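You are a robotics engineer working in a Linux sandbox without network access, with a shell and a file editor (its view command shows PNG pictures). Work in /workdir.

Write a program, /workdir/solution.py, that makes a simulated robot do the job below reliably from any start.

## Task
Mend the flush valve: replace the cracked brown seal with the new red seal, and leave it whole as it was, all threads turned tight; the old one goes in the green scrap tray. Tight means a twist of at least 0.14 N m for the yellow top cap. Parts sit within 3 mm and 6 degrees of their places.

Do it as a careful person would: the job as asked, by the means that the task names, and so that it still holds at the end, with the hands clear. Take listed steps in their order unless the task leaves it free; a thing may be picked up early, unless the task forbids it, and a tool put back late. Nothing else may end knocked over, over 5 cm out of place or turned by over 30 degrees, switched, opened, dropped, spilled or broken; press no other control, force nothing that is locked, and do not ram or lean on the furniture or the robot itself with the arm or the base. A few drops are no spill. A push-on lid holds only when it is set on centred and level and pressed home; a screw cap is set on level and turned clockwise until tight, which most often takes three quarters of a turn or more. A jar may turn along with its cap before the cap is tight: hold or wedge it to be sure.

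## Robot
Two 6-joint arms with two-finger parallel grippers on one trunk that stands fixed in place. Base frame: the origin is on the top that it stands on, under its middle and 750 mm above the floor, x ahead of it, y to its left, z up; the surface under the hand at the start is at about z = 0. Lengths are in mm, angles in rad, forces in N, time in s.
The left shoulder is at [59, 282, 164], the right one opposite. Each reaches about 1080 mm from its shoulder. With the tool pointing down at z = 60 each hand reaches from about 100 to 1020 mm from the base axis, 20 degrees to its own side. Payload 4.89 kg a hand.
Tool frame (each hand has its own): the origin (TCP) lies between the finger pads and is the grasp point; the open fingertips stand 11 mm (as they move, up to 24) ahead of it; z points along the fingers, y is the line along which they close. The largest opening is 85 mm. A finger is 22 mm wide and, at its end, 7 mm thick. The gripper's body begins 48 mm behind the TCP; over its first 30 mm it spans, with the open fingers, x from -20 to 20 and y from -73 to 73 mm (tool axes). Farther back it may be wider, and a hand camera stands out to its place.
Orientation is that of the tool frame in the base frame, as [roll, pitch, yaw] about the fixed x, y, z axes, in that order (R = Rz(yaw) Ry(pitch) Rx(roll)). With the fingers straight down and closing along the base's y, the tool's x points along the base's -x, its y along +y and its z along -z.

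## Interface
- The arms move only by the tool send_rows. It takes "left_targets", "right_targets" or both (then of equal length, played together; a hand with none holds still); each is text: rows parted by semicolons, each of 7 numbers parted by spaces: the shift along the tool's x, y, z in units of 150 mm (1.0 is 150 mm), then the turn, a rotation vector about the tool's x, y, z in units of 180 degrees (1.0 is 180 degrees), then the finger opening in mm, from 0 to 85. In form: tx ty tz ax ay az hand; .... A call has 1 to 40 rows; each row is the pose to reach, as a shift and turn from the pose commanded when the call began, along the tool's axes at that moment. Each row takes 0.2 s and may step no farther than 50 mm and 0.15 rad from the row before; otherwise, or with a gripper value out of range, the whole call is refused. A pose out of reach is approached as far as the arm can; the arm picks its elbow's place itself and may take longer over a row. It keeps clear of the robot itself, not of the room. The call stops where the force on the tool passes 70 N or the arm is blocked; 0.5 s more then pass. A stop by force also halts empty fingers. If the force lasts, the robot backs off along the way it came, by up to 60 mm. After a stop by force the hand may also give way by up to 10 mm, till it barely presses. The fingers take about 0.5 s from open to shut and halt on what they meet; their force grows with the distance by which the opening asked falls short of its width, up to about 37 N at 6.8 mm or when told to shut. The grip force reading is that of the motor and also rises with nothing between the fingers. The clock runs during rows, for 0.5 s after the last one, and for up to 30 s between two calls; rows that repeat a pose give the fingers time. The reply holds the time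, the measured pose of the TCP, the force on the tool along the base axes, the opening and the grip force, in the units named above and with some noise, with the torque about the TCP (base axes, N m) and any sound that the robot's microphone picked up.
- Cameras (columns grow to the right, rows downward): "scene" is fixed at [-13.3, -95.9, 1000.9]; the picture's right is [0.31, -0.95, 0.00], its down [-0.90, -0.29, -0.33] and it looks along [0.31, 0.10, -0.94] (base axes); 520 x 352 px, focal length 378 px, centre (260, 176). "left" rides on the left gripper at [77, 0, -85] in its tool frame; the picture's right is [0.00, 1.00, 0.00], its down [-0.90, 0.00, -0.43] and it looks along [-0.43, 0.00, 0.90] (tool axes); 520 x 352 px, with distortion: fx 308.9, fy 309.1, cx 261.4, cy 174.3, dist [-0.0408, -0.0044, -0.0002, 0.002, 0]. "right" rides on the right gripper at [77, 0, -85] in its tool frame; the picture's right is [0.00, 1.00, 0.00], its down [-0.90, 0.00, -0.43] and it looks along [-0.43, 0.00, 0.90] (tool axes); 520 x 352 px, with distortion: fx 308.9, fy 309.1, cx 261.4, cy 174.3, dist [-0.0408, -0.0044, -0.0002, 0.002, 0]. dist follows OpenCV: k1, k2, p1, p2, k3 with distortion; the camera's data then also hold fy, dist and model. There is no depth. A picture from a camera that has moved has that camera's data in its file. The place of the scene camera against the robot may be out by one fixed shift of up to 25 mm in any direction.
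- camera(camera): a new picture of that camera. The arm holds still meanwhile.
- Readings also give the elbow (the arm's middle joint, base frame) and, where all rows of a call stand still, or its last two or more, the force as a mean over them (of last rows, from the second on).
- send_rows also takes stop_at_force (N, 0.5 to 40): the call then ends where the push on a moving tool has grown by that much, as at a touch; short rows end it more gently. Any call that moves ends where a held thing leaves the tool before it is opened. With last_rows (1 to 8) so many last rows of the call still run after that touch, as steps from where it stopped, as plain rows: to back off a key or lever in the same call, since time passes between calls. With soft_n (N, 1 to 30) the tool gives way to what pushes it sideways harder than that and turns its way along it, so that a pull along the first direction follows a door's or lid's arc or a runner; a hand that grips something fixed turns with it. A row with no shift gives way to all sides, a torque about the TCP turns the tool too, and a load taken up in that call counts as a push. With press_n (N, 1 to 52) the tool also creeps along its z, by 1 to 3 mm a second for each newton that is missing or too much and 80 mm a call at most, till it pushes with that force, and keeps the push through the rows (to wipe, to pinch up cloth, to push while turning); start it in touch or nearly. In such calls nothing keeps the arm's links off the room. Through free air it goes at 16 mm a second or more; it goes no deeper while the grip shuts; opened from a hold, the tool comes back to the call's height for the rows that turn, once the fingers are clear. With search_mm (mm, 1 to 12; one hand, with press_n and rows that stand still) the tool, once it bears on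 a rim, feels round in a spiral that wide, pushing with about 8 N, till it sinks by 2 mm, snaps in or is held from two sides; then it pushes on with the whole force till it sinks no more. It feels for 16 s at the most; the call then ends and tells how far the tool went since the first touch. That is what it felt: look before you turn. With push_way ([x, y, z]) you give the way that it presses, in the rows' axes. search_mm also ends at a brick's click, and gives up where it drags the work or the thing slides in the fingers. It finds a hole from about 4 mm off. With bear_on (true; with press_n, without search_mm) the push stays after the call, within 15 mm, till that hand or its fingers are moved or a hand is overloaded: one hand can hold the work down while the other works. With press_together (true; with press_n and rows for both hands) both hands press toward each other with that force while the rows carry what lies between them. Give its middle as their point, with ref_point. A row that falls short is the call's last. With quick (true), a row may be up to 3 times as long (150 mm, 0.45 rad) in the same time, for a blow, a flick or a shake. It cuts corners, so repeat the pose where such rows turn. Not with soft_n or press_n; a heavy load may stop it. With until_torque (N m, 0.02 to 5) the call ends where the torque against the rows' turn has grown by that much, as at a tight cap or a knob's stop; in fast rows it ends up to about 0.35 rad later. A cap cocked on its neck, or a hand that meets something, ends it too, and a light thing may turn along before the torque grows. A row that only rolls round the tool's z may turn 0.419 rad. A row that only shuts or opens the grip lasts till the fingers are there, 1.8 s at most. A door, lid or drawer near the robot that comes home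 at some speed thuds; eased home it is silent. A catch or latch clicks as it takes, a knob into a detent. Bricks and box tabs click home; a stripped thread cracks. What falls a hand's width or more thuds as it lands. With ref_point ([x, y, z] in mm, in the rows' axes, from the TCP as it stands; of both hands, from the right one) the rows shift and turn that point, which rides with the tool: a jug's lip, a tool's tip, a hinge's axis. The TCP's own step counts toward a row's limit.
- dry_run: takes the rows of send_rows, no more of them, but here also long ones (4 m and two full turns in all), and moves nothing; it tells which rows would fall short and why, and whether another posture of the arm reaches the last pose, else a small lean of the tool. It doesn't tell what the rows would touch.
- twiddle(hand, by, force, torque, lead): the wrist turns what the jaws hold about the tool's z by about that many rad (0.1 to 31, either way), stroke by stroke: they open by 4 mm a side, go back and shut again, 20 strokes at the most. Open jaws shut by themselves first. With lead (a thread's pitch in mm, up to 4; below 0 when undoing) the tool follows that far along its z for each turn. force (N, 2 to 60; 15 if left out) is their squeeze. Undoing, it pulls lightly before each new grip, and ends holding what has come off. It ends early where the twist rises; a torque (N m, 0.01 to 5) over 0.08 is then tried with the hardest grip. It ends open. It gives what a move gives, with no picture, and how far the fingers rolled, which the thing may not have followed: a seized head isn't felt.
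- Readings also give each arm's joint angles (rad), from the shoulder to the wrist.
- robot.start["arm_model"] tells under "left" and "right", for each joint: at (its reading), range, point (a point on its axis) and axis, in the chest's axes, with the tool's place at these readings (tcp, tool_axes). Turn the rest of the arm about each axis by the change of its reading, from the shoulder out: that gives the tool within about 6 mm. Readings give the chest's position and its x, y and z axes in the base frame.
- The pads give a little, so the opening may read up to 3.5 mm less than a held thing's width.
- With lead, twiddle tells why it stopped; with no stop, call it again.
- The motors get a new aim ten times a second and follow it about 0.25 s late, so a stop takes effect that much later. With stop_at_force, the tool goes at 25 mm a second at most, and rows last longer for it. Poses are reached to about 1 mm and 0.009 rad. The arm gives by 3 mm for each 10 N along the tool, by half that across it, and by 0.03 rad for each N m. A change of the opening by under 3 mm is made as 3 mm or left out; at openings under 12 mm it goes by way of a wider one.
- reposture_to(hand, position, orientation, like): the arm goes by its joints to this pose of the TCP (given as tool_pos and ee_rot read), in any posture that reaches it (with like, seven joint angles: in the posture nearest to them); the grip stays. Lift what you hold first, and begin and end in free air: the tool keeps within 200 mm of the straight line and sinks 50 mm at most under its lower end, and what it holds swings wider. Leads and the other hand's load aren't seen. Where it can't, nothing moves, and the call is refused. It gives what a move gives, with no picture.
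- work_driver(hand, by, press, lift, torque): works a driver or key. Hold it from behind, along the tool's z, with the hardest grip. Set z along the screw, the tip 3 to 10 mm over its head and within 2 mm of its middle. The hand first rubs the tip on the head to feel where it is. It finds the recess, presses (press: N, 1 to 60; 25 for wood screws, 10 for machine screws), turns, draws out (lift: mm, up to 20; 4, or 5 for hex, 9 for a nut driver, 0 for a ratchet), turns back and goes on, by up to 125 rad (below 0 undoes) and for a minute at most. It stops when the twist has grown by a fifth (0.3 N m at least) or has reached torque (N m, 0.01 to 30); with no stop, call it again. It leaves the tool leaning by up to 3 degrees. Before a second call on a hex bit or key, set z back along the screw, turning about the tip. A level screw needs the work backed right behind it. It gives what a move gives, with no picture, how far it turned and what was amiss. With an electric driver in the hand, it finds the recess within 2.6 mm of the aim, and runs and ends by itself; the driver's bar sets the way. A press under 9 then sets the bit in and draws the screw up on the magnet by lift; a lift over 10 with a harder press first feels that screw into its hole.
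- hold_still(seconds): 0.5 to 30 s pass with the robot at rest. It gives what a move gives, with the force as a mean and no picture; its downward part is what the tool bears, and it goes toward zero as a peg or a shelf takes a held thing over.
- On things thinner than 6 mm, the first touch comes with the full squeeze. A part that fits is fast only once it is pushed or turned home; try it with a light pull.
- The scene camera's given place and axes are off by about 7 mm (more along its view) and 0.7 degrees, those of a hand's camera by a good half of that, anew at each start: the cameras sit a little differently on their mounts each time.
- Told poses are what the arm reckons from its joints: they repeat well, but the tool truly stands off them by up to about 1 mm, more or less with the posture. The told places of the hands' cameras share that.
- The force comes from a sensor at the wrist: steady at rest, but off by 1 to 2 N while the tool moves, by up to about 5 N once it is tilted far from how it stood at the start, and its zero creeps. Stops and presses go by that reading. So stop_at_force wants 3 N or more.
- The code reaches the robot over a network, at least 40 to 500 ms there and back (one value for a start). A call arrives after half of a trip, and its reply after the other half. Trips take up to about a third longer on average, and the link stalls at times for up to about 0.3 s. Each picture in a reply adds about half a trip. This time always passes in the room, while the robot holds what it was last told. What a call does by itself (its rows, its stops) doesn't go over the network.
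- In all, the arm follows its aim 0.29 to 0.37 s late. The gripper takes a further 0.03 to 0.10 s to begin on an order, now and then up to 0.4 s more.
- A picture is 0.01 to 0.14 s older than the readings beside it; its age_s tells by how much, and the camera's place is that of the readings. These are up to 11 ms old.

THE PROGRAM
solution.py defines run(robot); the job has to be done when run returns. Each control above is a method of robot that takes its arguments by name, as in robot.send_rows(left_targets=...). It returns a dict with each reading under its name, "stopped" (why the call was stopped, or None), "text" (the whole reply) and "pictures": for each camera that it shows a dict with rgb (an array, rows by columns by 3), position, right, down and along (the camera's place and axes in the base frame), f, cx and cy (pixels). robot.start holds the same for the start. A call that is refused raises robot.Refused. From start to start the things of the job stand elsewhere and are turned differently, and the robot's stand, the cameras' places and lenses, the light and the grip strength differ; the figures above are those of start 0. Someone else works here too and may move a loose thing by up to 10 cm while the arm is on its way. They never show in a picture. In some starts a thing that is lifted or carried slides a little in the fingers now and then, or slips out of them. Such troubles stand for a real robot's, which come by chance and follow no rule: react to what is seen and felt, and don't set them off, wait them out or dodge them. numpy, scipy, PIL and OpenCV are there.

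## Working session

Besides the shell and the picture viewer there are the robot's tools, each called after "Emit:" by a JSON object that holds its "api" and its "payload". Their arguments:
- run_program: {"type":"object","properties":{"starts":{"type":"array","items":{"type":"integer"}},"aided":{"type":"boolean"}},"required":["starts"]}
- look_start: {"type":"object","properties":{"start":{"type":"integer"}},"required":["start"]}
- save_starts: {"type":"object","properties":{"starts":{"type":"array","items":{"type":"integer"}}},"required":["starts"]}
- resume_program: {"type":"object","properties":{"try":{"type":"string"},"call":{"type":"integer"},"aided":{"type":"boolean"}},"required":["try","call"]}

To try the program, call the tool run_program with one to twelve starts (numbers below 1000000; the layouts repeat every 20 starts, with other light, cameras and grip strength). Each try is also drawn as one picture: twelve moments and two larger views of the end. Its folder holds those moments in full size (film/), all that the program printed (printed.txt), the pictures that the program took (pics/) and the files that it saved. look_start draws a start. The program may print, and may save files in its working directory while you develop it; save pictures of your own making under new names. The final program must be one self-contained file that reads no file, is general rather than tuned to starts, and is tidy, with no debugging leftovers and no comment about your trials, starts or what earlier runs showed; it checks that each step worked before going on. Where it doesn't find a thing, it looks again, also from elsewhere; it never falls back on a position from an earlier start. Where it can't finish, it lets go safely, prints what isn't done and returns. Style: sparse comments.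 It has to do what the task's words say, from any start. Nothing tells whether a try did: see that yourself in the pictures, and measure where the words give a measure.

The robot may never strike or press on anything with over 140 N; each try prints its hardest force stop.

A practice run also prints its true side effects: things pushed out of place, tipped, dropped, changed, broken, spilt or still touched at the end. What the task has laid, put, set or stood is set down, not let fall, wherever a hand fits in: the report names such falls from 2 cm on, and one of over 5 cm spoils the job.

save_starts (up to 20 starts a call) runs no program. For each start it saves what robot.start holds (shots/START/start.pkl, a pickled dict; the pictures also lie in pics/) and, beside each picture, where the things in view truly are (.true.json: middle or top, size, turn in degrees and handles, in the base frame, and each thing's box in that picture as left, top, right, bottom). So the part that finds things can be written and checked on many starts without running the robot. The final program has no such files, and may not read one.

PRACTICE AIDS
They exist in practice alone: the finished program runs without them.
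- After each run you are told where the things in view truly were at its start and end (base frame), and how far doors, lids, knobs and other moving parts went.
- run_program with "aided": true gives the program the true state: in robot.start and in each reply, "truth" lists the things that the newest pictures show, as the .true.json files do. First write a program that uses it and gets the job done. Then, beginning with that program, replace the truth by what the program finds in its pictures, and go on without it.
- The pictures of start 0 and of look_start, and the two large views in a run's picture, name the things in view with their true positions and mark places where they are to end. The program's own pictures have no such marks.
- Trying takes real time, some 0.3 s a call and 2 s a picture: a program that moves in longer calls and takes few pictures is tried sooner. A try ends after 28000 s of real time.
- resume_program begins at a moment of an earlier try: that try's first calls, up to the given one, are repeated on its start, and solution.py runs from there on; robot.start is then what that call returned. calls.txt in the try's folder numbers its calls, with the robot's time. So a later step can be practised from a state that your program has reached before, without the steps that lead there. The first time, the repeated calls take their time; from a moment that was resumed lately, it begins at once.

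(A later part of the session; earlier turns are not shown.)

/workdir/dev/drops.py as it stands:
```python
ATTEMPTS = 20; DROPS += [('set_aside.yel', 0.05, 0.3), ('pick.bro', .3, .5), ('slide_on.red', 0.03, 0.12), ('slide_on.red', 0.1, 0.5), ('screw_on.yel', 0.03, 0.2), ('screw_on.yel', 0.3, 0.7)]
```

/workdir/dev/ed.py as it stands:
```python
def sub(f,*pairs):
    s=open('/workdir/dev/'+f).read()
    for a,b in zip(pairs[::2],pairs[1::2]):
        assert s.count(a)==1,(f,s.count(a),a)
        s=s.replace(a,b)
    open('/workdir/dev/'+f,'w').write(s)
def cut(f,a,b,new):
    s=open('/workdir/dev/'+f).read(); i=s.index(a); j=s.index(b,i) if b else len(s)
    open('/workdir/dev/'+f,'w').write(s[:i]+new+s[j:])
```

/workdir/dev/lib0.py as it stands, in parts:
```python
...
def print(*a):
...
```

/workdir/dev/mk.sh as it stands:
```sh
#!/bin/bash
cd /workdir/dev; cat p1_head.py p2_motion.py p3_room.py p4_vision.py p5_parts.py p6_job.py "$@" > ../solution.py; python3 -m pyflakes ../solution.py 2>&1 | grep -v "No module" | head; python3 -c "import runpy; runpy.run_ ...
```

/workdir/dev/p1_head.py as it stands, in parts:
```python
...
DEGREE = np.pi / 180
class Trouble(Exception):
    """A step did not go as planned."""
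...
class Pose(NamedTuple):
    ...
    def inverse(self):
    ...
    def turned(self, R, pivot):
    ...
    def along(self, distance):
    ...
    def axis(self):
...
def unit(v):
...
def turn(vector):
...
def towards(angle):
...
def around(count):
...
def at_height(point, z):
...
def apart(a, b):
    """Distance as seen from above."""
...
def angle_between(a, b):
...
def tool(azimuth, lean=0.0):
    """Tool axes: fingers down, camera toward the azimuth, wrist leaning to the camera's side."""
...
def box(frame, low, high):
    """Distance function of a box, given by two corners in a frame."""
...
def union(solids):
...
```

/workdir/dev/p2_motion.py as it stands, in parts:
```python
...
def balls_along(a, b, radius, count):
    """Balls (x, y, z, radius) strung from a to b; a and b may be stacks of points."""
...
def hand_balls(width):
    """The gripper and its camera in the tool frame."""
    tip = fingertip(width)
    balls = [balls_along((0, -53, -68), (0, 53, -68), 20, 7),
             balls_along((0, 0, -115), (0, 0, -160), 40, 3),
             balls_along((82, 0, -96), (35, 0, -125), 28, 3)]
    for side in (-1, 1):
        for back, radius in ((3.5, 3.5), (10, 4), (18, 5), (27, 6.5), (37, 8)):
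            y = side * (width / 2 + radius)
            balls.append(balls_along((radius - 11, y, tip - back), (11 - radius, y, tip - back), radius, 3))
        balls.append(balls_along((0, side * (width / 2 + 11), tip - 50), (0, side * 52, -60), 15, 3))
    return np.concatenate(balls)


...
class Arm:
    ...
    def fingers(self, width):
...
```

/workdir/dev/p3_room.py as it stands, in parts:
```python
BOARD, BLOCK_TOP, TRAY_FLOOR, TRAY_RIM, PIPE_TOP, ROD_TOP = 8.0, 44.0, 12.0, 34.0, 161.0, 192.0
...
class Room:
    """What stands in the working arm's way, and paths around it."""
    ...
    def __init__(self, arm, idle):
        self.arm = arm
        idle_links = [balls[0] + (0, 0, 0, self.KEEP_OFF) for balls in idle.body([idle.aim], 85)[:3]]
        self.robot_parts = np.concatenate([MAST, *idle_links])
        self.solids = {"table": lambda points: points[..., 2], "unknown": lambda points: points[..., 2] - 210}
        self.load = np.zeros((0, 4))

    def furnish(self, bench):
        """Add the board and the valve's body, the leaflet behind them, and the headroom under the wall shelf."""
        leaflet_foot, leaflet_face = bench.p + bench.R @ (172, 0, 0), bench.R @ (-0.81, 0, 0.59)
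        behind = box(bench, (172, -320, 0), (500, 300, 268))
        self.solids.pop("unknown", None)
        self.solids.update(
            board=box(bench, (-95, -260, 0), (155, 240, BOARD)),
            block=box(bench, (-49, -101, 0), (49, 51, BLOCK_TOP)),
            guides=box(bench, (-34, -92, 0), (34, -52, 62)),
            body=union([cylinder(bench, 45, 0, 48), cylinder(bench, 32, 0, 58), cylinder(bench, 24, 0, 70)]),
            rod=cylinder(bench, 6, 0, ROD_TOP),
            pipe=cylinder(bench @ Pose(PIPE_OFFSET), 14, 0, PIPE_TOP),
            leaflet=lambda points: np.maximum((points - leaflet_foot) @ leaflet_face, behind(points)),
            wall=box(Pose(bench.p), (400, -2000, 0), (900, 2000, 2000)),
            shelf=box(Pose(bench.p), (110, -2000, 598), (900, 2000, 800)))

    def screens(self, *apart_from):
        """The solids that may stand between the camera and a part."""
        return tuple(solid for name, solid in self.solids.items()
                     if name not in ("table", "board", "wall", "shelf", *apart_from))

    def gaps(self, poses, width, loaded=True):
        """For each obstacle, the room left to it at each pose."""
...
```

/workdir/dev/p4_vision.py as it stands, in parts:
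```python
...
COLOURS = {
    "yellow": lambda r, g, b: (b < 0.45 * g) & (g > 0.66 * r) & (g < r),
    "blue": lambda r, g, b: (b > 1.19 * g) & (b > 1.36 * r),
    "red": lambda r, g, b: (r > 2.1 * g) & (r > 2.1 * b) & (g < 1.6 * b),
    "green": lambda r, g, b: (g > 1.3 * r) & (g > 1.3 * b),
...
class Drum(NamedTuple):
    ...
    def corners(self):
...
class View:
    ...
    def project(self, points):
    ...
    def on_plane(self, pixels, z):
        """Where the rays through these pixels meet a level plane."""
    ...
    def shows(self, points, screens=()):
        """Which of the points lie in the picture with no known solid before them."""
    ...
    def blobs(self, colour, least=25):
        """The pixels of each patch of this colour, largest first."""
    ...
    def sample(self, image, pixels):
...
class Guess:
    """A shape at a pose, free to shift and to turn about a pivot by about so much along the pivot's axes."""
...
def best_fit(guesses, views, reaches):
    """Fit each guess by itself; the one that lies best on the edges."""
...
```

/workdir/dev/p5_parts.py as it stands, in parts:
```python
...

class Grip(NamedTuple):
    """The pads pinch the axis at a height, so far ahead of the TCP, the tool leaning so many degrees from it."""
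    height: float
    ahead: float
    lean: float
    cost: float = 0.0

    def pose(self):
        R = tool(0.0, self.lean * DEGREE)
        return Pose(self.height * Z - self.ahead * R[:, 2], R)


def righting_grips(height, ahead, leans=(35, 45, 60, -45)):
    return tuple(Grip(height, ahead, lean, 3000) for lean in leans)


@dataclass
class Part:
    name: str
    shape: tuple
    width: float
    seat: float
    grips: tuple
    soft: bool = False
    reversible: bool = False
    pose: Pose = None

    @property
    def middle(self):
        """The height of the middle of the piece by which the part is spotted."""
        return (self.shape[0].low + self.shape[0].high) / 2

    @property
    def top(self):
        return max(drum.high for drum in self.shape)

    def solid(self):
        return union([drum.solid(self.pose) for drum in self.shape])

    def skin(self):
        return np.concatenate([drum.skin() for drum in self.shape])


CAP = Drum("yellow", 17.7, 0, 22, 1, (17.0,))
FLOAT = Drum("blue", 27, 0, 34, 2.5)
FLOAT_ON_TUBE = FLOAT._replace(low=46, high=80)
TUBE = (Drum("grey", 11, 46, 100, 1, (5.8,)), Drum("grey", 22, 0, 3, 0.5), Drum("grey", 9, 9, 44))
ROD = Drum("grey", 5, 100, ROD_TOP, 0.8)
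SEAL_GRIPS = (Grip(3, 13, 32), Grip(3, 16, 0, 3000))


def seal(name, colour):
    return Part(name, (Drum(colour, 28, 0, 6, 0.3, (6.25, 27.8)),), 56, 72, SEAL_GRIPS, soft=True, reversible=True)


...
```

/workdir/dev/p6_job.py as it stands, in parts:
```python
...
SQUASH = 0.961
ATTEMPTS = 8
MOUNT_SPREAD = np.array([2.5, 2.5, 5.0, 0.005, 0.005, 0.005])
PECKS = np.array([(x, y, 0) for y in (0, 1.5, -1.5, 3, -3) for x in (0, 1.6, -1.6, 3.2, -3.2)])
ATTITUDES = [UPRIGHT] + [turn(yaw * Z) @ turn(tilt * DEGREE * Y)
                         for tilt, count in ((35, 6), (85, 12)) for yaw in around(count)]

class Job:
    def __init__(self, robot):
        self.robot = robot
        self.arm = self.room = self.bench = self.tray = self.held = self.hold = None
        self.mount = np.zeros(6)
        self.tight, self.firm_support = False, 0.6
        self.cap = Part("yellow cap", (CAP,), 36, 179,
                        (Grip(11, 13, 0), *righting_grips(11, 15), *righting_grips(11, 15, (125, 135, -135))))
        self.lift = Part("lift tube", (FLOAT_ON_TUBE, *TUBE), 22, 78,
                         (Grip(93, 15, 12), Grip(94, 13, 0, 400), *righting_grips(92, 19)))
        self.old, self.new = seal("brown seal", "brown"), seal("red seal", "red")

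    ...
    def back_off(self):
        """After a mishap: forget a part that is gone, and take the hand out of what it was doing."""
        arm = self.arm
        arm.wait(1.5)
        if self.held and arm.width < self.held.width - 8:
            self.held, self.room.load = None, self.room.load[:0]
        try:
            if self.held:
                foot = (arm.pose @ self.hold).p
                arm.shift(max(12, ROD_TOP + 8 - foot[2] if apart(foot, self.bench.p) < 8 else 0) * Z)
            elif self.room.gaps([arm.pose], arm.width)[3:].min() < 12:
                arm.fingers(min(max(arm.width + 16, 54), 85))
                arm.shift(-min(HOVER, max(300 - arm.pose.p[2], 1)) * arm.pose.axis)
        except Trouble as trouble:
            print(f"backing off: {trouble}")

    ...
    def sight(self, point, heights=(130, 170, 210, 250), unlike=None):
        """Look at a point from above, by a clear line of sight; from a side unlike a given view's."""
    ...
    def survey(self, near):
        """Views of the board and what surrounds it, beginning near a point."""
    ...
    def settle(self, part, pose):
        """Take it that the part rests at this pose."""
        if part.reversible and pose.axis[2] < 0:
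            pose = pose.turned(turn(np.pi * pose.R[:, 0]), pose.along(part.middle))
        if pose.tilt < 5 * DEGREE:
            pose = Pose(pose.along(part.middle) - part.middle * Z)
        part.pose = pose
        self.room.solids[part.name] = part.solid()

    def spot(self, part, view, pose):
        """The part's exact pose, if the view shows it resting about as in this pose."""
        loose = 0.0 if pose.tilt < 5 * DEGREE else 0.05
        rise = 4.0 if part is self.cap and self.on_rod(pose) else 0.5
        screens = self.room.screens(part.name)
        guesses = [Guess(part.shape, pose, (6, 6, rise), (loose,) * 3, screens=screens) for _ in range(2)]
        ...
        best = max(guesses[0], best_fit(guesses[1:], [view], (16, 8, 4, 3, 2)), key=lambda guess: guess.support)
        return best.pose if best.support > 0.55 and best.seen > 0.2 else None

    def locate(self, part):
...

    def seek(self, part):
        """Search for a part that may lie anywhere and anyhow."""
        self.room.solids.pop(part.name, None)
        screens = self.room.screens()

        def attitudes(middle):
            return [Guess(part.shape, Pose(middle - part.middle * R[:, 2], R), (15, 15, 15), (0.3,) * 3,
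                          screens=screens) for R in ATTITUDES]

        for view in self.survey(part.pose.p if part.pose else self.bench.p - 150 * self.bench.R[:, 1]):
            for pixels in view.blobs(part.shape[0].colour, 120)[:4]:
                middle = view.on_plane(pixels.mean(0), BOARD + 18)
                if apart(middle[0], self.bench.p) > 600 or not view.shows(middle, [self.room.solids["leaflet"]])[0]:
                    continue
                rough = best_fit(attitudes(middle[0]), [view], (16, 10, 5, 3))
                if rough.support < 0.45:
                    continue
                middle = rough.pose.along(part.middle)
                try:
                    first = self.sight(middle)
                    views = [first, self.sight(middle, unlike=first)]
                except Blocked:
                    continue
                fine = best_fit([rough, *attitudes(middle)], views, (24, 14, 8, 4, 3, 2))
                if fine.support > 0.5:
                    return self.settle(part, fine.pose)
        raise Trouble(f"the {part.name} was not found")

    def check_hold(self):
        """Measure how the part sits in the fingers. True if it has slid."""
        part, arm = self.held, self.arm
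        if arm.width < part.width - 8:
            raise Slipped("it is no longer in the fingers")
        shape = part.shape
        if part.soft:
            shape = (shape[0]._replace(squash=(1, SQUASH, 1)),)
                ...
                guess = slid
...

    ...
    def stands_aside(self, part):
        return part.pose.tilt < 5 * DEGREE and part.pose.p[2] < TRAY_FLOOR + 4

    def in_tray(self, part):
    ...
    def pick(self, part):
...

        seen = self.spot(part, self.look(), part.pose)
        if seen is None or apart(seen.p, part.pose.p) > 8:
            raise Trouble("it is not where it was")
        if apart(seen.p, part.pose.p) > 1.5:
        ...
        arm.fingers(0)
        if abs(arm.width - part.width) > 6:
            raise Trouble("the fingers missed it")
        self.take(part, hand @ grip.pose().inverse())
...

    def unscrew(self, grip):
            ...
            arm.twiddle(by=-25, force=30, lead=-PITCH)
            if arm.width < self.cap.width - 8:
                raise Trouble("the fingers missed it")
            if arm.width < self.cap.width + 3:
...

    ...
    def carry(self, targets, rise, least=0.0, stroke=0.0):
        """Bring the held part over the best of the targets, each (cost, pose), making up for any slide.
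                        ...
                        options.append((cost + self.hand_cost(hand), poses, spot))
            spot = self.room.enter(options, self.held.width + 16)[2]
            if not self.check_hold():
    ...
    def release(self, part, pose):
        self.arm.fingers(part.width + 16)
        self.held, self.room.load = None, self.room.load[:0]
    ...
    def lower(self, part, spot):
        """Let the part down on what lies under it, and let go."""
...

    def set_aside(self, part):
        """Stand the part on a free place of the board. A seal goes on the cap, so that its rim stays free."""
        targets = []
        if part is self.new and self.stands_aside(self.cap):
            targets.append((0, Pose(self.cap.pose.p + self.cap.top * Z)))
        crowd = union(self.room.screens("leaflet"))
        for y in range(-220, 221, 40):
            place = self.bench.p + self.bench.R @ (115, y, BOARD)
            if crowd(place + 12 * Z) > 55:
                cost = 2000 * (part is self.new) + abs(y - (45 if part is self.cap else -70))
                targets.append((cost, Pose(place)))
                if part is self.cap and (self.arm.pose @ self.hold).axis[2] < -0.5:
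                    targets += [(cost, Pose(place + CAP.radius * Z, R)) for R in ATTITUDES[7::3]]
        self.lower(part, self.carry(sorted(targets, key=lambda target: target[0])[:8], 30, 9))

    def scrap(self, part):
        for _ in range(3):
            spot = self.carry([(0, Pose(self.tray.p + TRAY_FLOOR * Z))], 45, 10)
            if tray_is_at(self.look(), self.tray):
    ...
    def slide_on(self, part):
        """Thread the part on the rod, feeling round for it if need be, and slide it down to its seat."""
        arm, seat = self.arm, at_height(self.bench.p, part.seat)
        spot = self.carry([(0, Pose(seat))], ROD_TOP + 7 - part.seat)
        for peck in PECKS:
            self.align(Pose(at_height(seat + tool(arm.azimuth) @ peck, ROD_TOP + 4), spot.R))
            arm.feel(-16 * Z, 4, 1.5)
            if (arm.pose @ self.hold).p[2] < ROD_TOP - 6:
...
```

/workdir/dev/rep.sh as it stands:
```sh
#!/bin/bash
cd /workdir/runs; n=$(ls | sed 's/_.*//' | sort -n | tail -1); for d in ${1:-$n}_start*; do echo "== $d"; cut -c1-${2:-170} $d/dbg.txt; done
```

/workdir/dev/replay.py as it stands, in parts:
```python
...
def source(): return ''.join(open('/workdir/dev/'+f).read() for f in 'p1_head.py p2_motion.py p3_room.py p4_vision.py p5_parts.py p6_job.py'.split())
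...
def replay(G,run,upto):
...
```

```bash
cd /workdir/dev && python3 - <<'EOF'
from ed import *
sub('p4_vision.py','lambda r, g, b: (b < 0.45 * g) & (g > 0.66 * r) & (g < r),','lambda r, g, b: (g < r) & ((b < 0.45 * g) & (g > 0.66 * r) | (b < 0.6 * g) & (g - b > 0.66 * (r - b))),',
'lambda r, g, b: (r > 2.1 * g) & (r > 2.1 * b) & (g < 1.6 * b),','lambda r, g, b: (r > 1.8 * b) & ((r > 2.1 * g) & (g < 1.6 * b) | (r > 1.8 * g) & (g < 1.15 * b)),')
sub('p2_motion.py','''             balls_along((82, 0, -96), (35, 0, -125), 28, 3)]
''','''             balls_along((82, 0, -96), (35, 0, -125), 28, 3),
             np.column_stack([42 * towards(around(18)) - 93 * Z, np.full(18, 12)])]
''')
cut('p5_parts.py','class Grip(','@dataclass','''class Grip(NamedTuple):
    """The pads pinch the axis at a height, so far ahead of the TCP, the tool leaning so many degrees from it."""
    height: float
    ahead: float
    lean: float
    cost: float = 0.0
    roll: float = 0.0

    def pose(self):
        R = tool(0.0, self.lean * DEGREE) @ turn(self.roll * DEGREE * Z)
        return Pose(self.height * Z - self.ahead * R[:, 2], R)


''')
sub('p5_parts.py','''    soft: bool = False
    reversible: bool = False
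''','''    lying: float = None
    soft: bool = False
''','''        return np.concatenate([drum.skin() for drum in self.shape])
''','''        return np.concatenate([drum.skin() for drum in self.shape])

    def resting(self, place, R=UPRIGHT):
        """Its pose when, turned so, it rests on a place."""
        lowest = min((drum.corners() @ R[2]).min() for drum in self.shape)
        return Pose(place - at_height(self.middle * R[:, 2], lowest), R)

    def flipped(self, pose):
        return pose.turned(turn(np.pi * pose.R[:, 0]), pose.along(self.middle))
''','''SEAL_GRIPS = (Grip(3, 13, 32), Grip(3, 16, 0, 3000))
''','''
# The first grip is the usual one; the dearer ones stand up a fallen part, or at least move it to a freer place.
CAP_GRIPS = (Grip(11, 13, 0), *(Grip(11, 15, lean, 3000) for lean in (35, 25, -55, -65)),
             *(Grip(11, 15, lean, 6000) for lean in (125, 115, -145, -155)),
             Grip(11, 13, 90, 9000), Grip(11, 13, 180, 9000), Grip(11, 13, 90, 9000, 90), Grip(11, 13, 90, 9000, -90))
TUBE_GRIPS = (Grip(93, 15, 12), Grip(94, 13, 0, 400), *(Grip(92, 19, lean, 3000) for lean in (35, 45, 60, -45, -60)),
              Grip(25, 13, 90, 9000), Grip(25, 13, -90, 9000))
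SEAL_GRIPS = (Grip(3, 13, 35), Grip(3, 16, 0, 3000))
''',', soft=True, reversible=True)\n',''', soft=True)


def tipped(degrees, yaws):
    return [turn(yaw * Z) @ turn(degrees * DEGREE * Y) for yaw in yaws]


def cap_is_reversed(view, pose):
    """True if the view shows the cap's bore at the other end than this pose has it."""
    facing = unit(view.camera.p - pose.along(CAP.high / 2)) @ pose.axis
    inner, outer = (view.sample(view.rgb[..., 0], view.project((pose.p + circle @ pose.R.T)[None]))
                    for circle in (CAP.circle(radius, CAP.high * (facing > 0)) for radius in (3.5, 8)))
    bore = np.median(np.abs(inner - outer) / (outer + 1)) > 0.3
    return abs(facing) > 0.6 and bore == (facing > 0)
''')
cut('p6_job.py','ATTITUDES =','\n\nclass Job','')
cut('p6_job.py','        self.cap = Part(','        self.old,','''        self.cap = Part("yellow cap", (CAP,), 36, 179, CAP_GRIPS, lying=90)
        self.lift = Part("lift tube", (FLOAT_ON_TUBE, *TUBE), 22, 78, TUBE_GRIPS, lying=86)
''')
sub('p6_job.py','ATTEMPTS = 8','ATTEMPTS = 10\nEMPTY = 12.0',
'if self.held and arm.width < self.held.width - 8:','if arm.width < EMPTY:',
'        if arm.width < part.width - 8:\n','        if arm.width < EMPTY:\n',
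'            if arm.width < self.cap.width - 8:\n','            if arm.width < EMPTY:\n',
'        if abs(arm.width - part.width) > 6:\n','        if not EMPTY < arm.width < part.width + 6:\n',
'''        if part.reversible and pose.axis[2] < 0:
            pose = pose.turned(turn(np.pi * pose.R[:, 0]), pose.along(part.middle))
''','''        if part.soft and pose.axis[2] < 0:
            pose = part.flipped(pose)
''',
'loose = 0.0 if pose.tilt < 5 * DEGREE else 0.05','loose = 0.0 if abs(pose.axis[2]) > np.cos(5 * DEGREE) else 0.05',
'''        return best.pose if best.support > 0.55 and best.seen > 0.2 else None
''','''        if best.support < 0.55 or best.seen < 0.2:
            return None
        return part.flipped(best.pose) if part is self.cap and cap_is_reversed(view, best.pose) else best.pose
''',
'''        return part.pose.tilt < 5 * DEGREE and part.pose.p[2] < TRAY_FLOOR + 4
''','''        x, y, z = (self.bench.inverse() @ part.pose).p
        return part.pose.tilt < 5 * DEGREE and 70 < x < 140 and abs(y) < 230 and z < BOARD + 3
''',
'''        if seen is None or apart(seen.p, part.pose.p) > 8:
            raise''','''        if seen is None or np.linalg.norm(seen.p - part.pose.p) > 8:
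            self.settle(part, seen or part.pose)
            raise''',
'self.arm.fingers(part.width + 16)','self.arm.fingers(self.arm.width + 18)',
'self.held.width + 16)[2]','self.arm.width + 18)[2]')
cut('p6_job.py','    def seek(','    def check_hold(','''    def seek(self, part):
        """Search for a part that may lie anywhere and anyhow."""
        self.room.solids.pop(part.name, None)
        for view in self.survey(part.pose.p if part.pose else self.bench.p - 150 * self.bench.R[:, 1]):
            for pixels in view.blobs(part.shape[0].colour, 120)[:4]:
                middle = view.on_plane(pixels.mean(0), BOARD + part.middle / 3 + 10)
                if apart(middle[0], self.bench.p) > 600 or not view.shows(middle, [self.room.solids["leaflet"]])[0]:
                    continue
                rough = self.attitude(part, middle[0], [view], (16, 10, 5, 3))
                if rough.support < 0.45:
                    continue
                middle = rough.pose.along(part.middle)
                try:
                    first = self.sight(middle)
                    views = [first, self.sight(middle, unlike=first)]
                except Blocked:
                    continue
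                fine = self.attitude(part, middle, views, (24, 14, 8, 4, 3, 2))
                if fine.support > 0.5:
                    self.settle(part, self.spot(part, views[1], fine.pose) or fine.pose)
                    return self.room.admit(part.pose.p + part.skin() @ part.pose.R.T)
        raise Trouble(f"the {part.name} was not found")

    def attitude(self, part, middle, views, reaches):
        """The best fit of a part near a point: standing or lying level, unless it clearly leans."""
        def guesses(turns, swivel):
            return [Guess(part.shape, Pose(middle - part.middle * R[:, 2], R), (15, 15, 15), swivel,
                          screens=self.room.screens()) for R in turns]

        lying = tipped(part.lying, around(12)) if part.lying else []
        level = best_fit(guesses([UPRIGHT], (0, 0, 0)) + guesses(lying, (0, 0, 0.3)), views, reaches)
        leaning = best_fit(guesses(tipped(25, around(6)) + tipped(70, around(8)), (0.3,) * 3), views, reaches)
        return leaning if leaning.support > level.support + 0.05 and leaning.seen > level.seen / 2 else level

''')
cut('p6_job.py','    def set_aside(','    def scrap(','''    def set_aside(self, part):
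        """Stand the part on a free place of the board, or lay it there if the grip allows no better.

        A seal goes on the cap, so that its rim stays free.
        """
        targets = []
        if part is self.new and self.stands_aside(self.cap):
            targets.append((-2000, Pose(self.cap.pose.p + self.cap.top * Z)))
        crowd = union(self.room.screens("leaflet"))
        lying = [(8000, self.bench.R @ R) for R in tipped(part.lying, (np.pi / 2, -np.pi / 2))] if part.lying else []
        for cost, R in ((0, UPRIGHT), *lying):
            places = [(cost + abs(y - (45 if part is self.cap else -70)),
                       part.resting(self.bench.p + self.bench.R @ (112, y, BOARD), R)) for y in range(-220, 221, 40)]
            free = [place for place in places if crowd(place[1].p + part.skin() @ R.T).min() > 30]
            targets += sorted(free, key=lambda place: place[0])[:5]
        self.lower(part, self.carry(targets, 30, 9))

''')
sub('p6_job.py','''        arm, seat = self.arm, at_height(self.bench.p, part.seat)
''','''        arm, seat = self.arm, at_height(self.bench.p, part.seat)
        lean = angle_between(self.hold.axis, -Z) / DEGREE
        if lean > 70 or part.soft and lean < 15:
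            return self.set_aside(part)
''')
cut('p3_room.py','    def furnish(','        self.solids.pop("unknown"','''    def furnish(self, bench):
        """Add the board and the valve's body, the leaflet behind them, and the headroom under the wall shelf."""
        self.bench = bench
''')
sub('p3_room.py','''            leaflet=lambda points: np.maximum((points - leaflet_foot) @ leaflet_face, behind(points)),
''','''            leaflet=self.leaflet,
''','''    def screens(''','''    def leaflet(self, points):
        behind = box(self.bench, (self.leaflet_foot, -320, 0), (500, 300, 268))
        face = ((points - self.bench.p) @ self.bench.R - self.leaflet_foot * X) @ (-0.81, 0, 0.59)
        return np.maximum(face, behind(points))

    def admit(self, points):
        """A part was seen to lie here, so the leaflet stands no nearer than this."""
        self.leaflet_foot += np.clip(-self.leaflet(points).min() / 0.81, 0, 35)

    def screens(''','''        self.load = np.zeros((0, 4))
''','''        self.load = np.zeros((0, 4))
        self.bench, self.leaflet_foot = None, 172.0
''')
EOF
sed -n '/^PITCH/,/^class Job/p' p6_job.py; ./mk.sh spy.py drops.py
```

```text
PITCH, TWIST = 3.0, 0.25
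FIRST_STROKE = 4.6
HOVER = 45.0
SQUASH = 0.961
ATTEMPTS = 10
EMPTY = 12.0
MOUNT_SPREAD = np.array([2.5, 2.5, 5.0, 0.005, 0.005, 0.005])
PECKS = np.array([(x, y, 0) for y in (0, 1.5, -1.5, 3, -3) for x in (0, 1.6, -1.6, 3.2, -3.2)])


class Job:
```

Emit:
{"api": "run_program", "payload": {"starts": [43,44,50,56], "aided": true}}

```text
start 43: the program ran to its end; ended at 223 s after 87 calls; force stops 0; side effects: none; picture: runs/016_start43/film.png
truly, at the start (base frame, mm): new red seal middle [225.0, 5.0, 25.0], turned -90.0 degrees; grey lift tube middle [255.0, 195.0, 128.0], turned -90.0 degrees; blue float middle [255.0, 195.0, 141.0], turned -90.0 degrees; yellow top cap middle [255.0, 195.0, 190.0], turned -90.0 degrees; cracked brown seal middle [255.0, 195.0, 75.0], turned -90.0 degrees; valve scrap top [240.0, 360.0, 12.0], turned -90.0 degrees; small orange t-shirt middle [529.0, -396.0, 36.0], its own corners (two of the hem, then the upper outer ends) [[615.0, -382.0, 6.0], [537.0, -400.0, 5.0], [481.0, -297.0, 5.0], [586.0, -470.0, 5.0]], the middle of its top edge [439.0, -368.0, 6.0], 21% lying open; pale blue wash basin middle [530.0, -387.0, 50.0], turned -90.0 degrees; flush valve body middle [255.0, 176.0, 103.0], turned -90.0 degrees; green scrap tray middle [240.0, 360.0, 21.0], turned -90.0 degrees; flush valve leaflet middle [563.0, 190.0, 133.0], turned -89.0 degrees; valve repair board middle [285.0, 185.0, 31.0], turned -90.0 degrees
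truly, at the end (base frame, mm): new red seal middle [225.0, 5.0, 25.0], turned -90.0 degrees; grey lift tube middle [254.0, 196.0, 128.0], turned -89.0 degrees; blue float middle [254.0, 196.0, 141.0], turned -89.0 degrees; yellow top cap middle [451.0, 242.0, 18.0], turned -98.0 degrees; cracked brown seal middle [254.0, 195.0, 75.0], turned -89.0 degrees; valve scrap top [240.0, 360.0, 12.0], turned -90.0 degrees; flush valve leaflet middle [563.0, 190.0, 133.0], turned -89.0 degrees; flush valve body middle [255.0, 177.0, 103.0], turned -89.0 degrees; valve repair board middle [285.0, 185.0, 31.0], turned -90.0 degrees; green scrap tray middle [240.0, 360.0, 21.0], turned -90.0 degrees; clothes peg middle [282.0, -628.0, 110.0], turned -89.0 degrees; small orange t-shirt middle [529.0, -396.0, 36.0], its own corners (two of the hem, then the upper outer ends) [[615.0, -382.0, 6.0], [537.0, -400.0, 5.0], [481.0, -297.0, 5.0], [586.0, -470.0, 5.0]], the middle of its top edge [439.0, -368.0, 6.0], 21% lying open; pale blue wash basin middle [530.0, -387.0, 50.0], turned -90.0 degrees; peg tray middle [220.0, -720.0, 118.0], turned -90.0 degrees
yellow cap: the part slipped out of the fingers
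yellow cap: there is no clear way for the arm
yellow cap: there is no clear way for the arm
yellow cap: there is no clear way for the arm
yellow cap: there is no clear way for the arm

start 44: the program ran to its end; ended at 237 s after 88 calls; force stops 0; side effects: valve cap is still touched; picture: runs/016_start44/film.png
truly, at the start (base frame, mm): new red seal middle [225.0, -95.0, 25.0], turned -90.0 degrees; grey lift tube middle [255.0, 95.0, 128.0], turned -90.0 degrees; blue float middle [255.0, 95.0, 141.0], turned -90.0 degrees; yellow top cap middle [255.0, 95.0, 190.0], turned -90.0 degrees; cracked brown seal middle [255.0, 95.0, 75.0], turned -90.0 degrees; valve scrap top [240.0, 260.0, 12.0], turned -90.0 degrees; small orange t-shirt middle [529.0, -496.0, 36.0], its own corners (two of the hem, then the upper outer ends) [[615.0, -482.0, 6.0], [537.0, -500.0, 5.0], [481.0, -397.0, 5.0], [586.0, -570.0, 5.0]], the middle of its top edge [439.0, -468.0, 6.0], 21% lying open; pale blue wash basin middle [530.0, -487.0, 50.0], turned -90.0 degrees; flush valve body middle [255.0, 76.0, 103.0], turned -90.0 degrees; green scrap tray middle [240.0, 260.0, 21.0], turned -90.0 degrees; valve repair board middle [285.0, 85.0, 31.0], turned -90.0 degrees; flush valve leaflet middle [549.0, 83.0, 133.0], turned -88.0 degrees
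truly, at the end (base frame, mm): new red seal middle [225.0, -95.0, 25.0], turned -90.0 degrees; grey lift tube middle [255.0, 96.0, 128.0], turned -89.0 degrees; blue float middle [254.0, 96.0, 141.0], turned -88.0 degrees; yellow top cap middle [432.0, 156.0, 91.0], turned 170.0 degrees; cracked brown seal middle [255.0, 96.0, 75.0], turned -89.0 degrees; valve scrap top [240.0, 260.0, 12.0], turned -90.0 degrees; flush valve leaflet middle [549.0, 83.0, 133.0], turned -88.0 degrees; valve repair board middle [285.0, 85.0, 31.0], turned -90.0 degrees; flush valve body middle [255.0, 77.0, 103.0], turned -89.0 degrees; green scrap tray middle [240.0, 260.0, 21.0], turned -90.0 degrees; small orange t-shirt middle [529.0, -496.0, 36.0], its own corners (two of the hem, then the upper outer ends) [[615.0, -482.0, 6.0], [537.0, -500.0, 5.0], [481.0, -397.0, 5.0], [586.0, -570.0, 5.0]], the middle of its top edge [439.0, -468.0, 6.0], 21% lying open; pale blue wash basin middle [530.0, -487.0, 50.0], turned -90.0 degrees
yellow cap: the part slipped out of the fingers
yellow cap: there is no clear way for the arm
yellow cap: there is no clear way for the arm
yellow cap: there is no clear way for the arm
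yellow cap: there is no clear way for the arm

start 50: the program ran to its end; ended at 695 s after 337 calls; force stops 0; side effects: none; picture: runs/016_start50/film.png
truly, at the start (base frame, mm): new red seal middle [275.0, -145.0, 25.0], turned -90.0 degrees; grey lift tube middle [305.0, 45.0, 128.0], turned -90.0 degrees; blue float middle [305.0, 45.0, 141.0], turned -90.0 degrees; yellow top cap middle [305.0, 45.0, 190.0], turned -90.0 degrees; cracked brown seal middle [305.0, 45.0, 75.0], turned -90.0 degrees; valve scrap top [290.0, 210.0, 12.0], turned -90.0 degrees; flush valve body middle [305.0, 26.0, 103.0], turned -90.0 degrees; green scrap tray middle [290.0, 210.0, 21.0], turned -90.0 degrees; valve repair board middle [335.0, 35.0, 31.0], turned -90.0 degrees; flush valve leaflet middle [582.0, 6.0, 133.0], turned -91.0 degrees
truly, at the end (base frame, mm): new red seal middle [305.0, 45.0, 75.0], turned -53.0 degrees; grey lift tube middle [305.0, 45.0, 128.0], turned -45.0 degrees; blue float middle [304.0, 46.0, 141.0], turned -44.0 degrees; yellow top cap middle [305.0, 45.0, 190.0], turned 88.0 degrees; cracked brown seal middle [290.0, 217.0, 15.0], turned -150.0 degrees; valve scrap top [290.0, 210.0, 12.0], turned -90.0 degrees; green scrap tray middle [290.0, 210.0, 21.0], turned -90.0 degrees; small orange t-shirt middle [579.0, -546.0, 36.0], its own corners (two of the hem, then the upper outer ends) [[665.0, -532.0, 6.0], [587.0, -550.0, 5.0], [531.0, -447.0, 5.0], [636.0, -620.0, 5.0]], the middle of its top edge [489.0, -518.0, 6.0], 21% lying open; pale blue wash basin middle [580.0, -537.0, 50.0], turned -90.0 degrees; flush valve body middle [305.0, 26.0, 103.0], turned -89.0 degrees
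yellow cap: the part slipped out of the fingers
brown seal: the part slipped out of the fingers
red seal: the part slipped out of the fingers
red seal: the part slipped out of the fingers
yellow cap: the part slipped out of the fingers
yellow cap: the part slipped out of the fingers
The valve has its new seal and is tight; the old seal is in the scrap tray.

start 56: the program ran to its end; ended at 556 s after 243 calls; force stops 0; side effects: none; picture: runs/016_start56/film.png
truly, at the start (base frame, mm): new red seal middle [125.0, -145.0, 25.0], turned -90.0 degrees; blue float middle [155.0, 45.0, 141.0], turned -90.0 degrees; yellow top cap middle [155.0, 45.0, 190.0], turned -90.0 degrees; cracked brown seal middle [155.0, 45.0, 75.0], turned -90.0 degrees; valve scrap top [140.0, 210.0, 12.0], turned -90.0 degrees; flush valve leaflet middle [467.0, -24.0, 133.0], turned -95.0 degrees; pale blue wash basin middle [430.0, -537.0, 50.0], turned -90.0 degrees; small orange t-shirt middle [429.0, -546.0, 36.0], its own corners (two of the hem, then the upper outer ends) [[515.0, -532.0, 6.0], [437.0, -550.0, 5.0], [381.0, -447.0, 5.0], [486.0, -620.0, 5.0]], the middle of its top edge [339.0, -518.0, 6.0], 21% lying open; flush valve body middle [155.0, 26.0, 103.0], turned -90.0 degrees
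truly, at the end (base frame, mm): new red seal middle [118.0, -60.0, 33.0], turned 110.0 degrees; grey lift tube middle [267.0, -14.0, 58.0], turned -89.0 degrees; blue float middle [267.0, -14.0, 71.0], turned -89.0 degrees; yellow top cap middle [267.0, 145.0, 19.0], turned -150.0 degrees; cracked brown seal middle [140.0, 208.0, 15.0], turned -150.0 degrees; valve scrap top [140.0, 210.0, 12.0], turned -90.0 degrees; flush valve body middle [155.0, 26.0, 103.0], turned -89.0 degrees; valve repair board middle [185.0, 35.0, 31.0], turned -90.0 degrees; small orange t-shirt middle [429.0, -546.0, 36.0], its own corners (two of the hem, then the upper outer ends) [[515.0, -532.0, 6.0], [437.0, -550.0, 5.0], [381.0, -447.0, 5.0], [486.0, -620.0, 5.0]], the middle of its top edge [339.0, -518.0, 6.0], 21% lying open; pale blue wash basin middle [430.0, -537.0, 50.0], turned -90.0 degrees; green scrap tray middle [140.0, 210.0, 21.0], turned -90.0 degrees; flush valve leaflet middle [467.0, -24.0, 133.0], turned -95.0 degrees
yellow cap: the part slipped out of the fingers
yellow cap: it is not where it was
brown seal: the part slipped out of the fingers
red seal: the part slipped out of the fingers
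red seal: the part slipped out of the fingers
red seal: there is no clear way for the arm
red seal: there is no clear way for the arm
red seal: there is no clear way for the arm
red seal: there is no clear way for the arm
```

```bash
cd /workdir/dev && ./rep.sh "" 140 | grep -v -e "hold slide_on" -e "free False"
```

```text
== 016_start43
55@178 DROP set_aside.yel 0.22 from [58.7,31.8,211.8] to [196.2,47.3,18.0] 90
69@202 TROUBLE pick.yel there is no clear way for the arm [452.5,239.6,150.5]
73@209 TROUBLE pick.yel there is no clear way for the arm [451.8,241.6,149.4]
77@213 TROUBLE pick.yel there is no clear way for the arm [450.7,241.3,149.3]
81@218 TROUBLE pick.yel there is no clear way for the arm [452.0,240.8,149.2]
85@222 GAVE UP
== 016_start44
55@182 DROP set_aside.yel 0.19 from [58.3,31.4,213.2] to [176.0,63.3,11.0] 180
69@207 spot yellow cap err [2.3,-1.7,3.3] tilt 164 180 1.00/2
69@207 seek yellow cap err [2.3,-1.7,3.3] tilt 164 180 0.00/0
72@214 spot yellow cap err [-1.1,-0.1,3.2] tilt 176 180 0.88/2
78@223 hold pick.yel yel SLID err [2.0,-0.1,-0.0] tilt 170 170 in [-1.1,-0.0,14.8] 173 w 35.2 az 185 0.73/1
78@223 TROUBLE set_aside.yel/carry there is no clear way for the arm [429.2,158.4,57.0]
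80@227 TROUBLE set_aside.yel/carry there is no clear way for the arm [428.9,158.5,69.2]
82@230 TROUBLE set_aside.yel/carry there is no clear way for the arm [428.7,158.4,81.4]
84@234 TROUBLE set_aside.yel/carry there is no clear way for the arm [429.2,158.2,93.4]
86@237 GAVE UP
== 016_start50
55@180 DROP set_aside.yel 0.14 from [47.0,26.8,233.2] to [93.0,61.0,19.0] 0
101@253 DROP pick.bro 0.47 from [-4.8,4.9,200.3] to [-0.1,0.7,75.0] 0
119@286 hold carry bro SLID err [-0.7,-7.0,2.2] tilt 6 0 in [-7.3,1.4,16.3] -41 w 52.1 az 75 0.95/64
122@293 hold carry bro  err [-0.7,-7.9,2.2] tilt 0 6 in [-7.4,2.0,17.0] -41 w 52.1 az 75 0.79/1
142@322 hold pick.red red SLID err [-1.6,-0.7,-0.6] tilt 4 4 in [-1.5,-0.0,13.4] -35 w 52.1 az 15 0.83/1
145@324 DROP slide_on.red 0.11 from [-22.6,-188.0,161.2] to [-30.7,-189.2,25.0] 0
162@351 seek red seal err [0.5,-0.4,-0.9] tilt 0 0 0.99/2
168@362 hold pick.red red SLID err [1.5,0.4,0.1] tilt 5 5 in [-1.1,-0.3,12.4] -36 w 52.1 az 165 0.93/64
171@368 DROP slide_on.red 0.32 from [-30.0,-141.4,193.8] to [-29.7,-190.2,25.0] 0
188@396 seek red seal err [0.0,-0.0,-0.0] tilt 7 0 0.98/2
194@407 hold pick.red red SLID err [-0.9,-0.2,0.0] tilt 3 3 in [-0.2,-0.2,13.7] -31 w 52.1 az 23 0.81/1
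253@498 DROP screw_on.yel 0.16 from [86.2,55.1,123.3] to [87.8,57.3,19.0] 0
270@525 seek yellow cap err [-0.4,0.1,-2.1] tilt 0 0 0.94/2
279@538 DROP screw_on.yel 0.45 from [69.8,46.9,155.4] to [72.8,49.3,19.0] 0
296@567 seek yellow cap err [-0.5,-0.2,-2.0] tilt 0 0 0.94/2
325@695 END cpu 64 dry 0
== 016_start56
55@191 DROP set_aside.yel 0.15 from [47.9,26.5,233.1] to [119.3,132.6,26.0] 90
72@225 seek yellow cap err [0.2,0.8,0.5] tilt 89 90 1.00/2
75@235 TROUBLE pick.yel it is not where it was [251.8,164.7,79.9]
133@347 DROP pick.bro 0.48 from [-5.2,5.9,200.7] to [0.8,-0.8,75.0] 0
174@423 DROP slide_on.red 0.06 from [-23.0,-188.8,137.1] to [-29.5,-191.0,25.0] 0
192@461 seek red seal err [-0.3,1.0,-0.4] tilt 0 0 1.00/2
202@487 DROP slide_on.red 0.37 from [-12.2,-118.8,198.6] to [-36.5,-106.0,33.0] 118
219@520 seek red seal err [-0.3,0.6,-0.1] tilt 62 118 1.00/2
219@520 TROUBLE pick.red there is no clear way for the arm [114.8,-58.5,157.3]
223@534 TROUBLE pick.red there is no clear way for the arm [117.7,-59.5,202.6]
227@541 TROUBLE pick.red there is no clear way for the arm [117.6,-58.7,163.4]
231@548 TROUBLE pick.red there is no clear way for the arm [118.0,-59.2,202.5]
235@555 GAVE UP
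```

```bash
cd /workdir/dev && cat > dbg5.py <<'EOF'
from replay import *
exec(source()); ATTEMPTS=20
def enter(self,options,width,_e=Room.enter):
    if len(options[0])==3 and not len(self.load) and self.arm.robot.i>int(sys.argv[2]):
        names=['spare','self','robot']+list(self.solids)
        G=[(self.gaps(o[1],width,loaded=False).min(-1),o) for o in options]; G.sort(key=lambda g:-g[0].min())
        print(len(options),self.leaflet_foot); 
        for g,o in G[:5]: print(tuple(o[2]),names[g.argmin()],round(g.min(),1),o[1][1].axis)
        raise Stop
    return _e(self,options,width)
Room.enter=enter
j=replay(globals(),sys.argv[1],1000); print(j.cap.pose.axis,j.cap.pose.along(11)-j.bench.p)
EOF
python3 dbg5.py 016_start43 60; python3 show.py 2 1 016_start43:66,69 016_start56:216,219
```

```text
yellow cap: the part slipped out of the fingers
91 194.74777541504818
(11, 15, -55, 3000, 0.0) leaflet -1.5 [ 0.59 -0.1  -0.8 ]
(11, 15, -65, 3000, 0.0) leaflet -2.6 [ 0.44 -0.08 -0.89]
(11, 15, -65, 3000, 0.0) leaflet -7.4 [ 0.4  -0.31 -0.86]
(11, 15, -65, 3000, 0.0) table -9.2 [ 0.32 -0.71 -0.63]
(11, 15, -65, 3000, 0.0) leaflet -9.3 [ 0.36 -0.52 -0.77]
[-0.98  0.17 -0.03] [196.87  46.36  18.96]
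```

View /workdir/v/a.png

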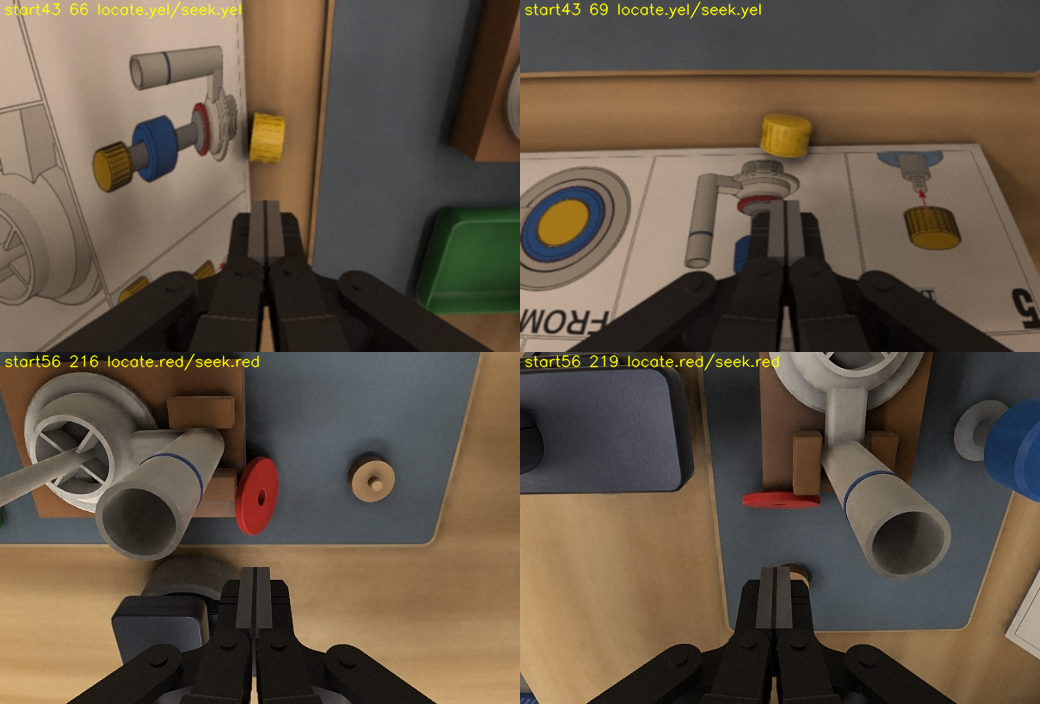

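```bash
cd /workdir/dev && python3 - <<'EOF'
from ed import *
sub('p3_room.py','(self.leaflet_foot, -320, 0)','(self.leaflet_foot, -320, -100)','np.clip(-self.leaflet(points).min() / 0.81, 0, 35)','np.clip(4 - self.leaflet(points).min() / 0.81, 0, 45)')
cut('p5_parts.py','CAP_GRIPS =','TUBE_GRIPS','''CAP_GRIPS = (Grip(11, 13, 0), *(Grip(11, 16, lean, 3000) for lean in (35, 25, -20, -40, -55, -65)),
             *(Grip(11, 16, lean, 6000) for lean in (125, 115, -145, -155)),
             *(Grip(11, 16, lean, 9000) for lean in (60, 90, -90, -120, 150, 180)),
             Grip(11, 16, 90, 9000, 90), Grip(11, 16, 90, 9000, -90))
''')
sub('p5_parts.py','SEAL_GRIPS = (Grip(3, 13, 35), Grip(3, 16, 0, 3000))','''SEAL_GRIPS = (Grip(3, 13, 35), Grip(3, 15, 55, 1500), Grip(3, 16, 0, 3000),
              *(Grip(3, 17, lean, 4000) for lean in (20, -20, -40, -60, 70)))''')
cut('p6_job.py','        lying = [(8000','            places =','''        turns = [(0, UPRIGHT)]
        if part.lying:
            turns += [(8000, self.bench.R @ R) for R in tipped(part.lying, (np.pi / 2, -np.pi / 2))]
        if part is self.cap:
            turns += [(16000, turn(np.pi * X))]
        for cost, R in turns:
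''')
sub('p6_job.py','''        lean = angle_between(self.hold.axis, -Z) / DEGREE
        if lean > 70 or part.soft and lean < 15:
''','''        if part.soft and self.hold.axis[0] > -0.45:
''')
EOF
python3 - <<'EOF'
from replay import *
exec(source())
for g in SEAL_GRIPS: print(g.lean,g.pose().inverse().axis.round(2))
EOF
echo "ATTEMPTS = 20; DROPS += [('set_aside.yel', 0.02, 0.12), ('set_aside.lif', 0.1, 0.6), ('scrap.bro', .1, .7), ('slide_on.red', 0.1, 0.5), ('slide_on.lif', 0.1, 0.5), ('screw_on.yel', 0.3, 0.7)]" > drops.py;  ./mk.sh spy.py drops.py
```

```text
35 [-0.57  0.   -0.82]
55 [-0.82  0.   -0.57]
0 [ 0.  0. -1.]
20 [-0.34  0.   -0.94]
-20 [ 0.34  0.   -0.94]
-40 [ 0.64  0.   -0.77]
-60 [ 0.87  0.   -0.5 ]
70 [-0.94  0.   -0.34]
```

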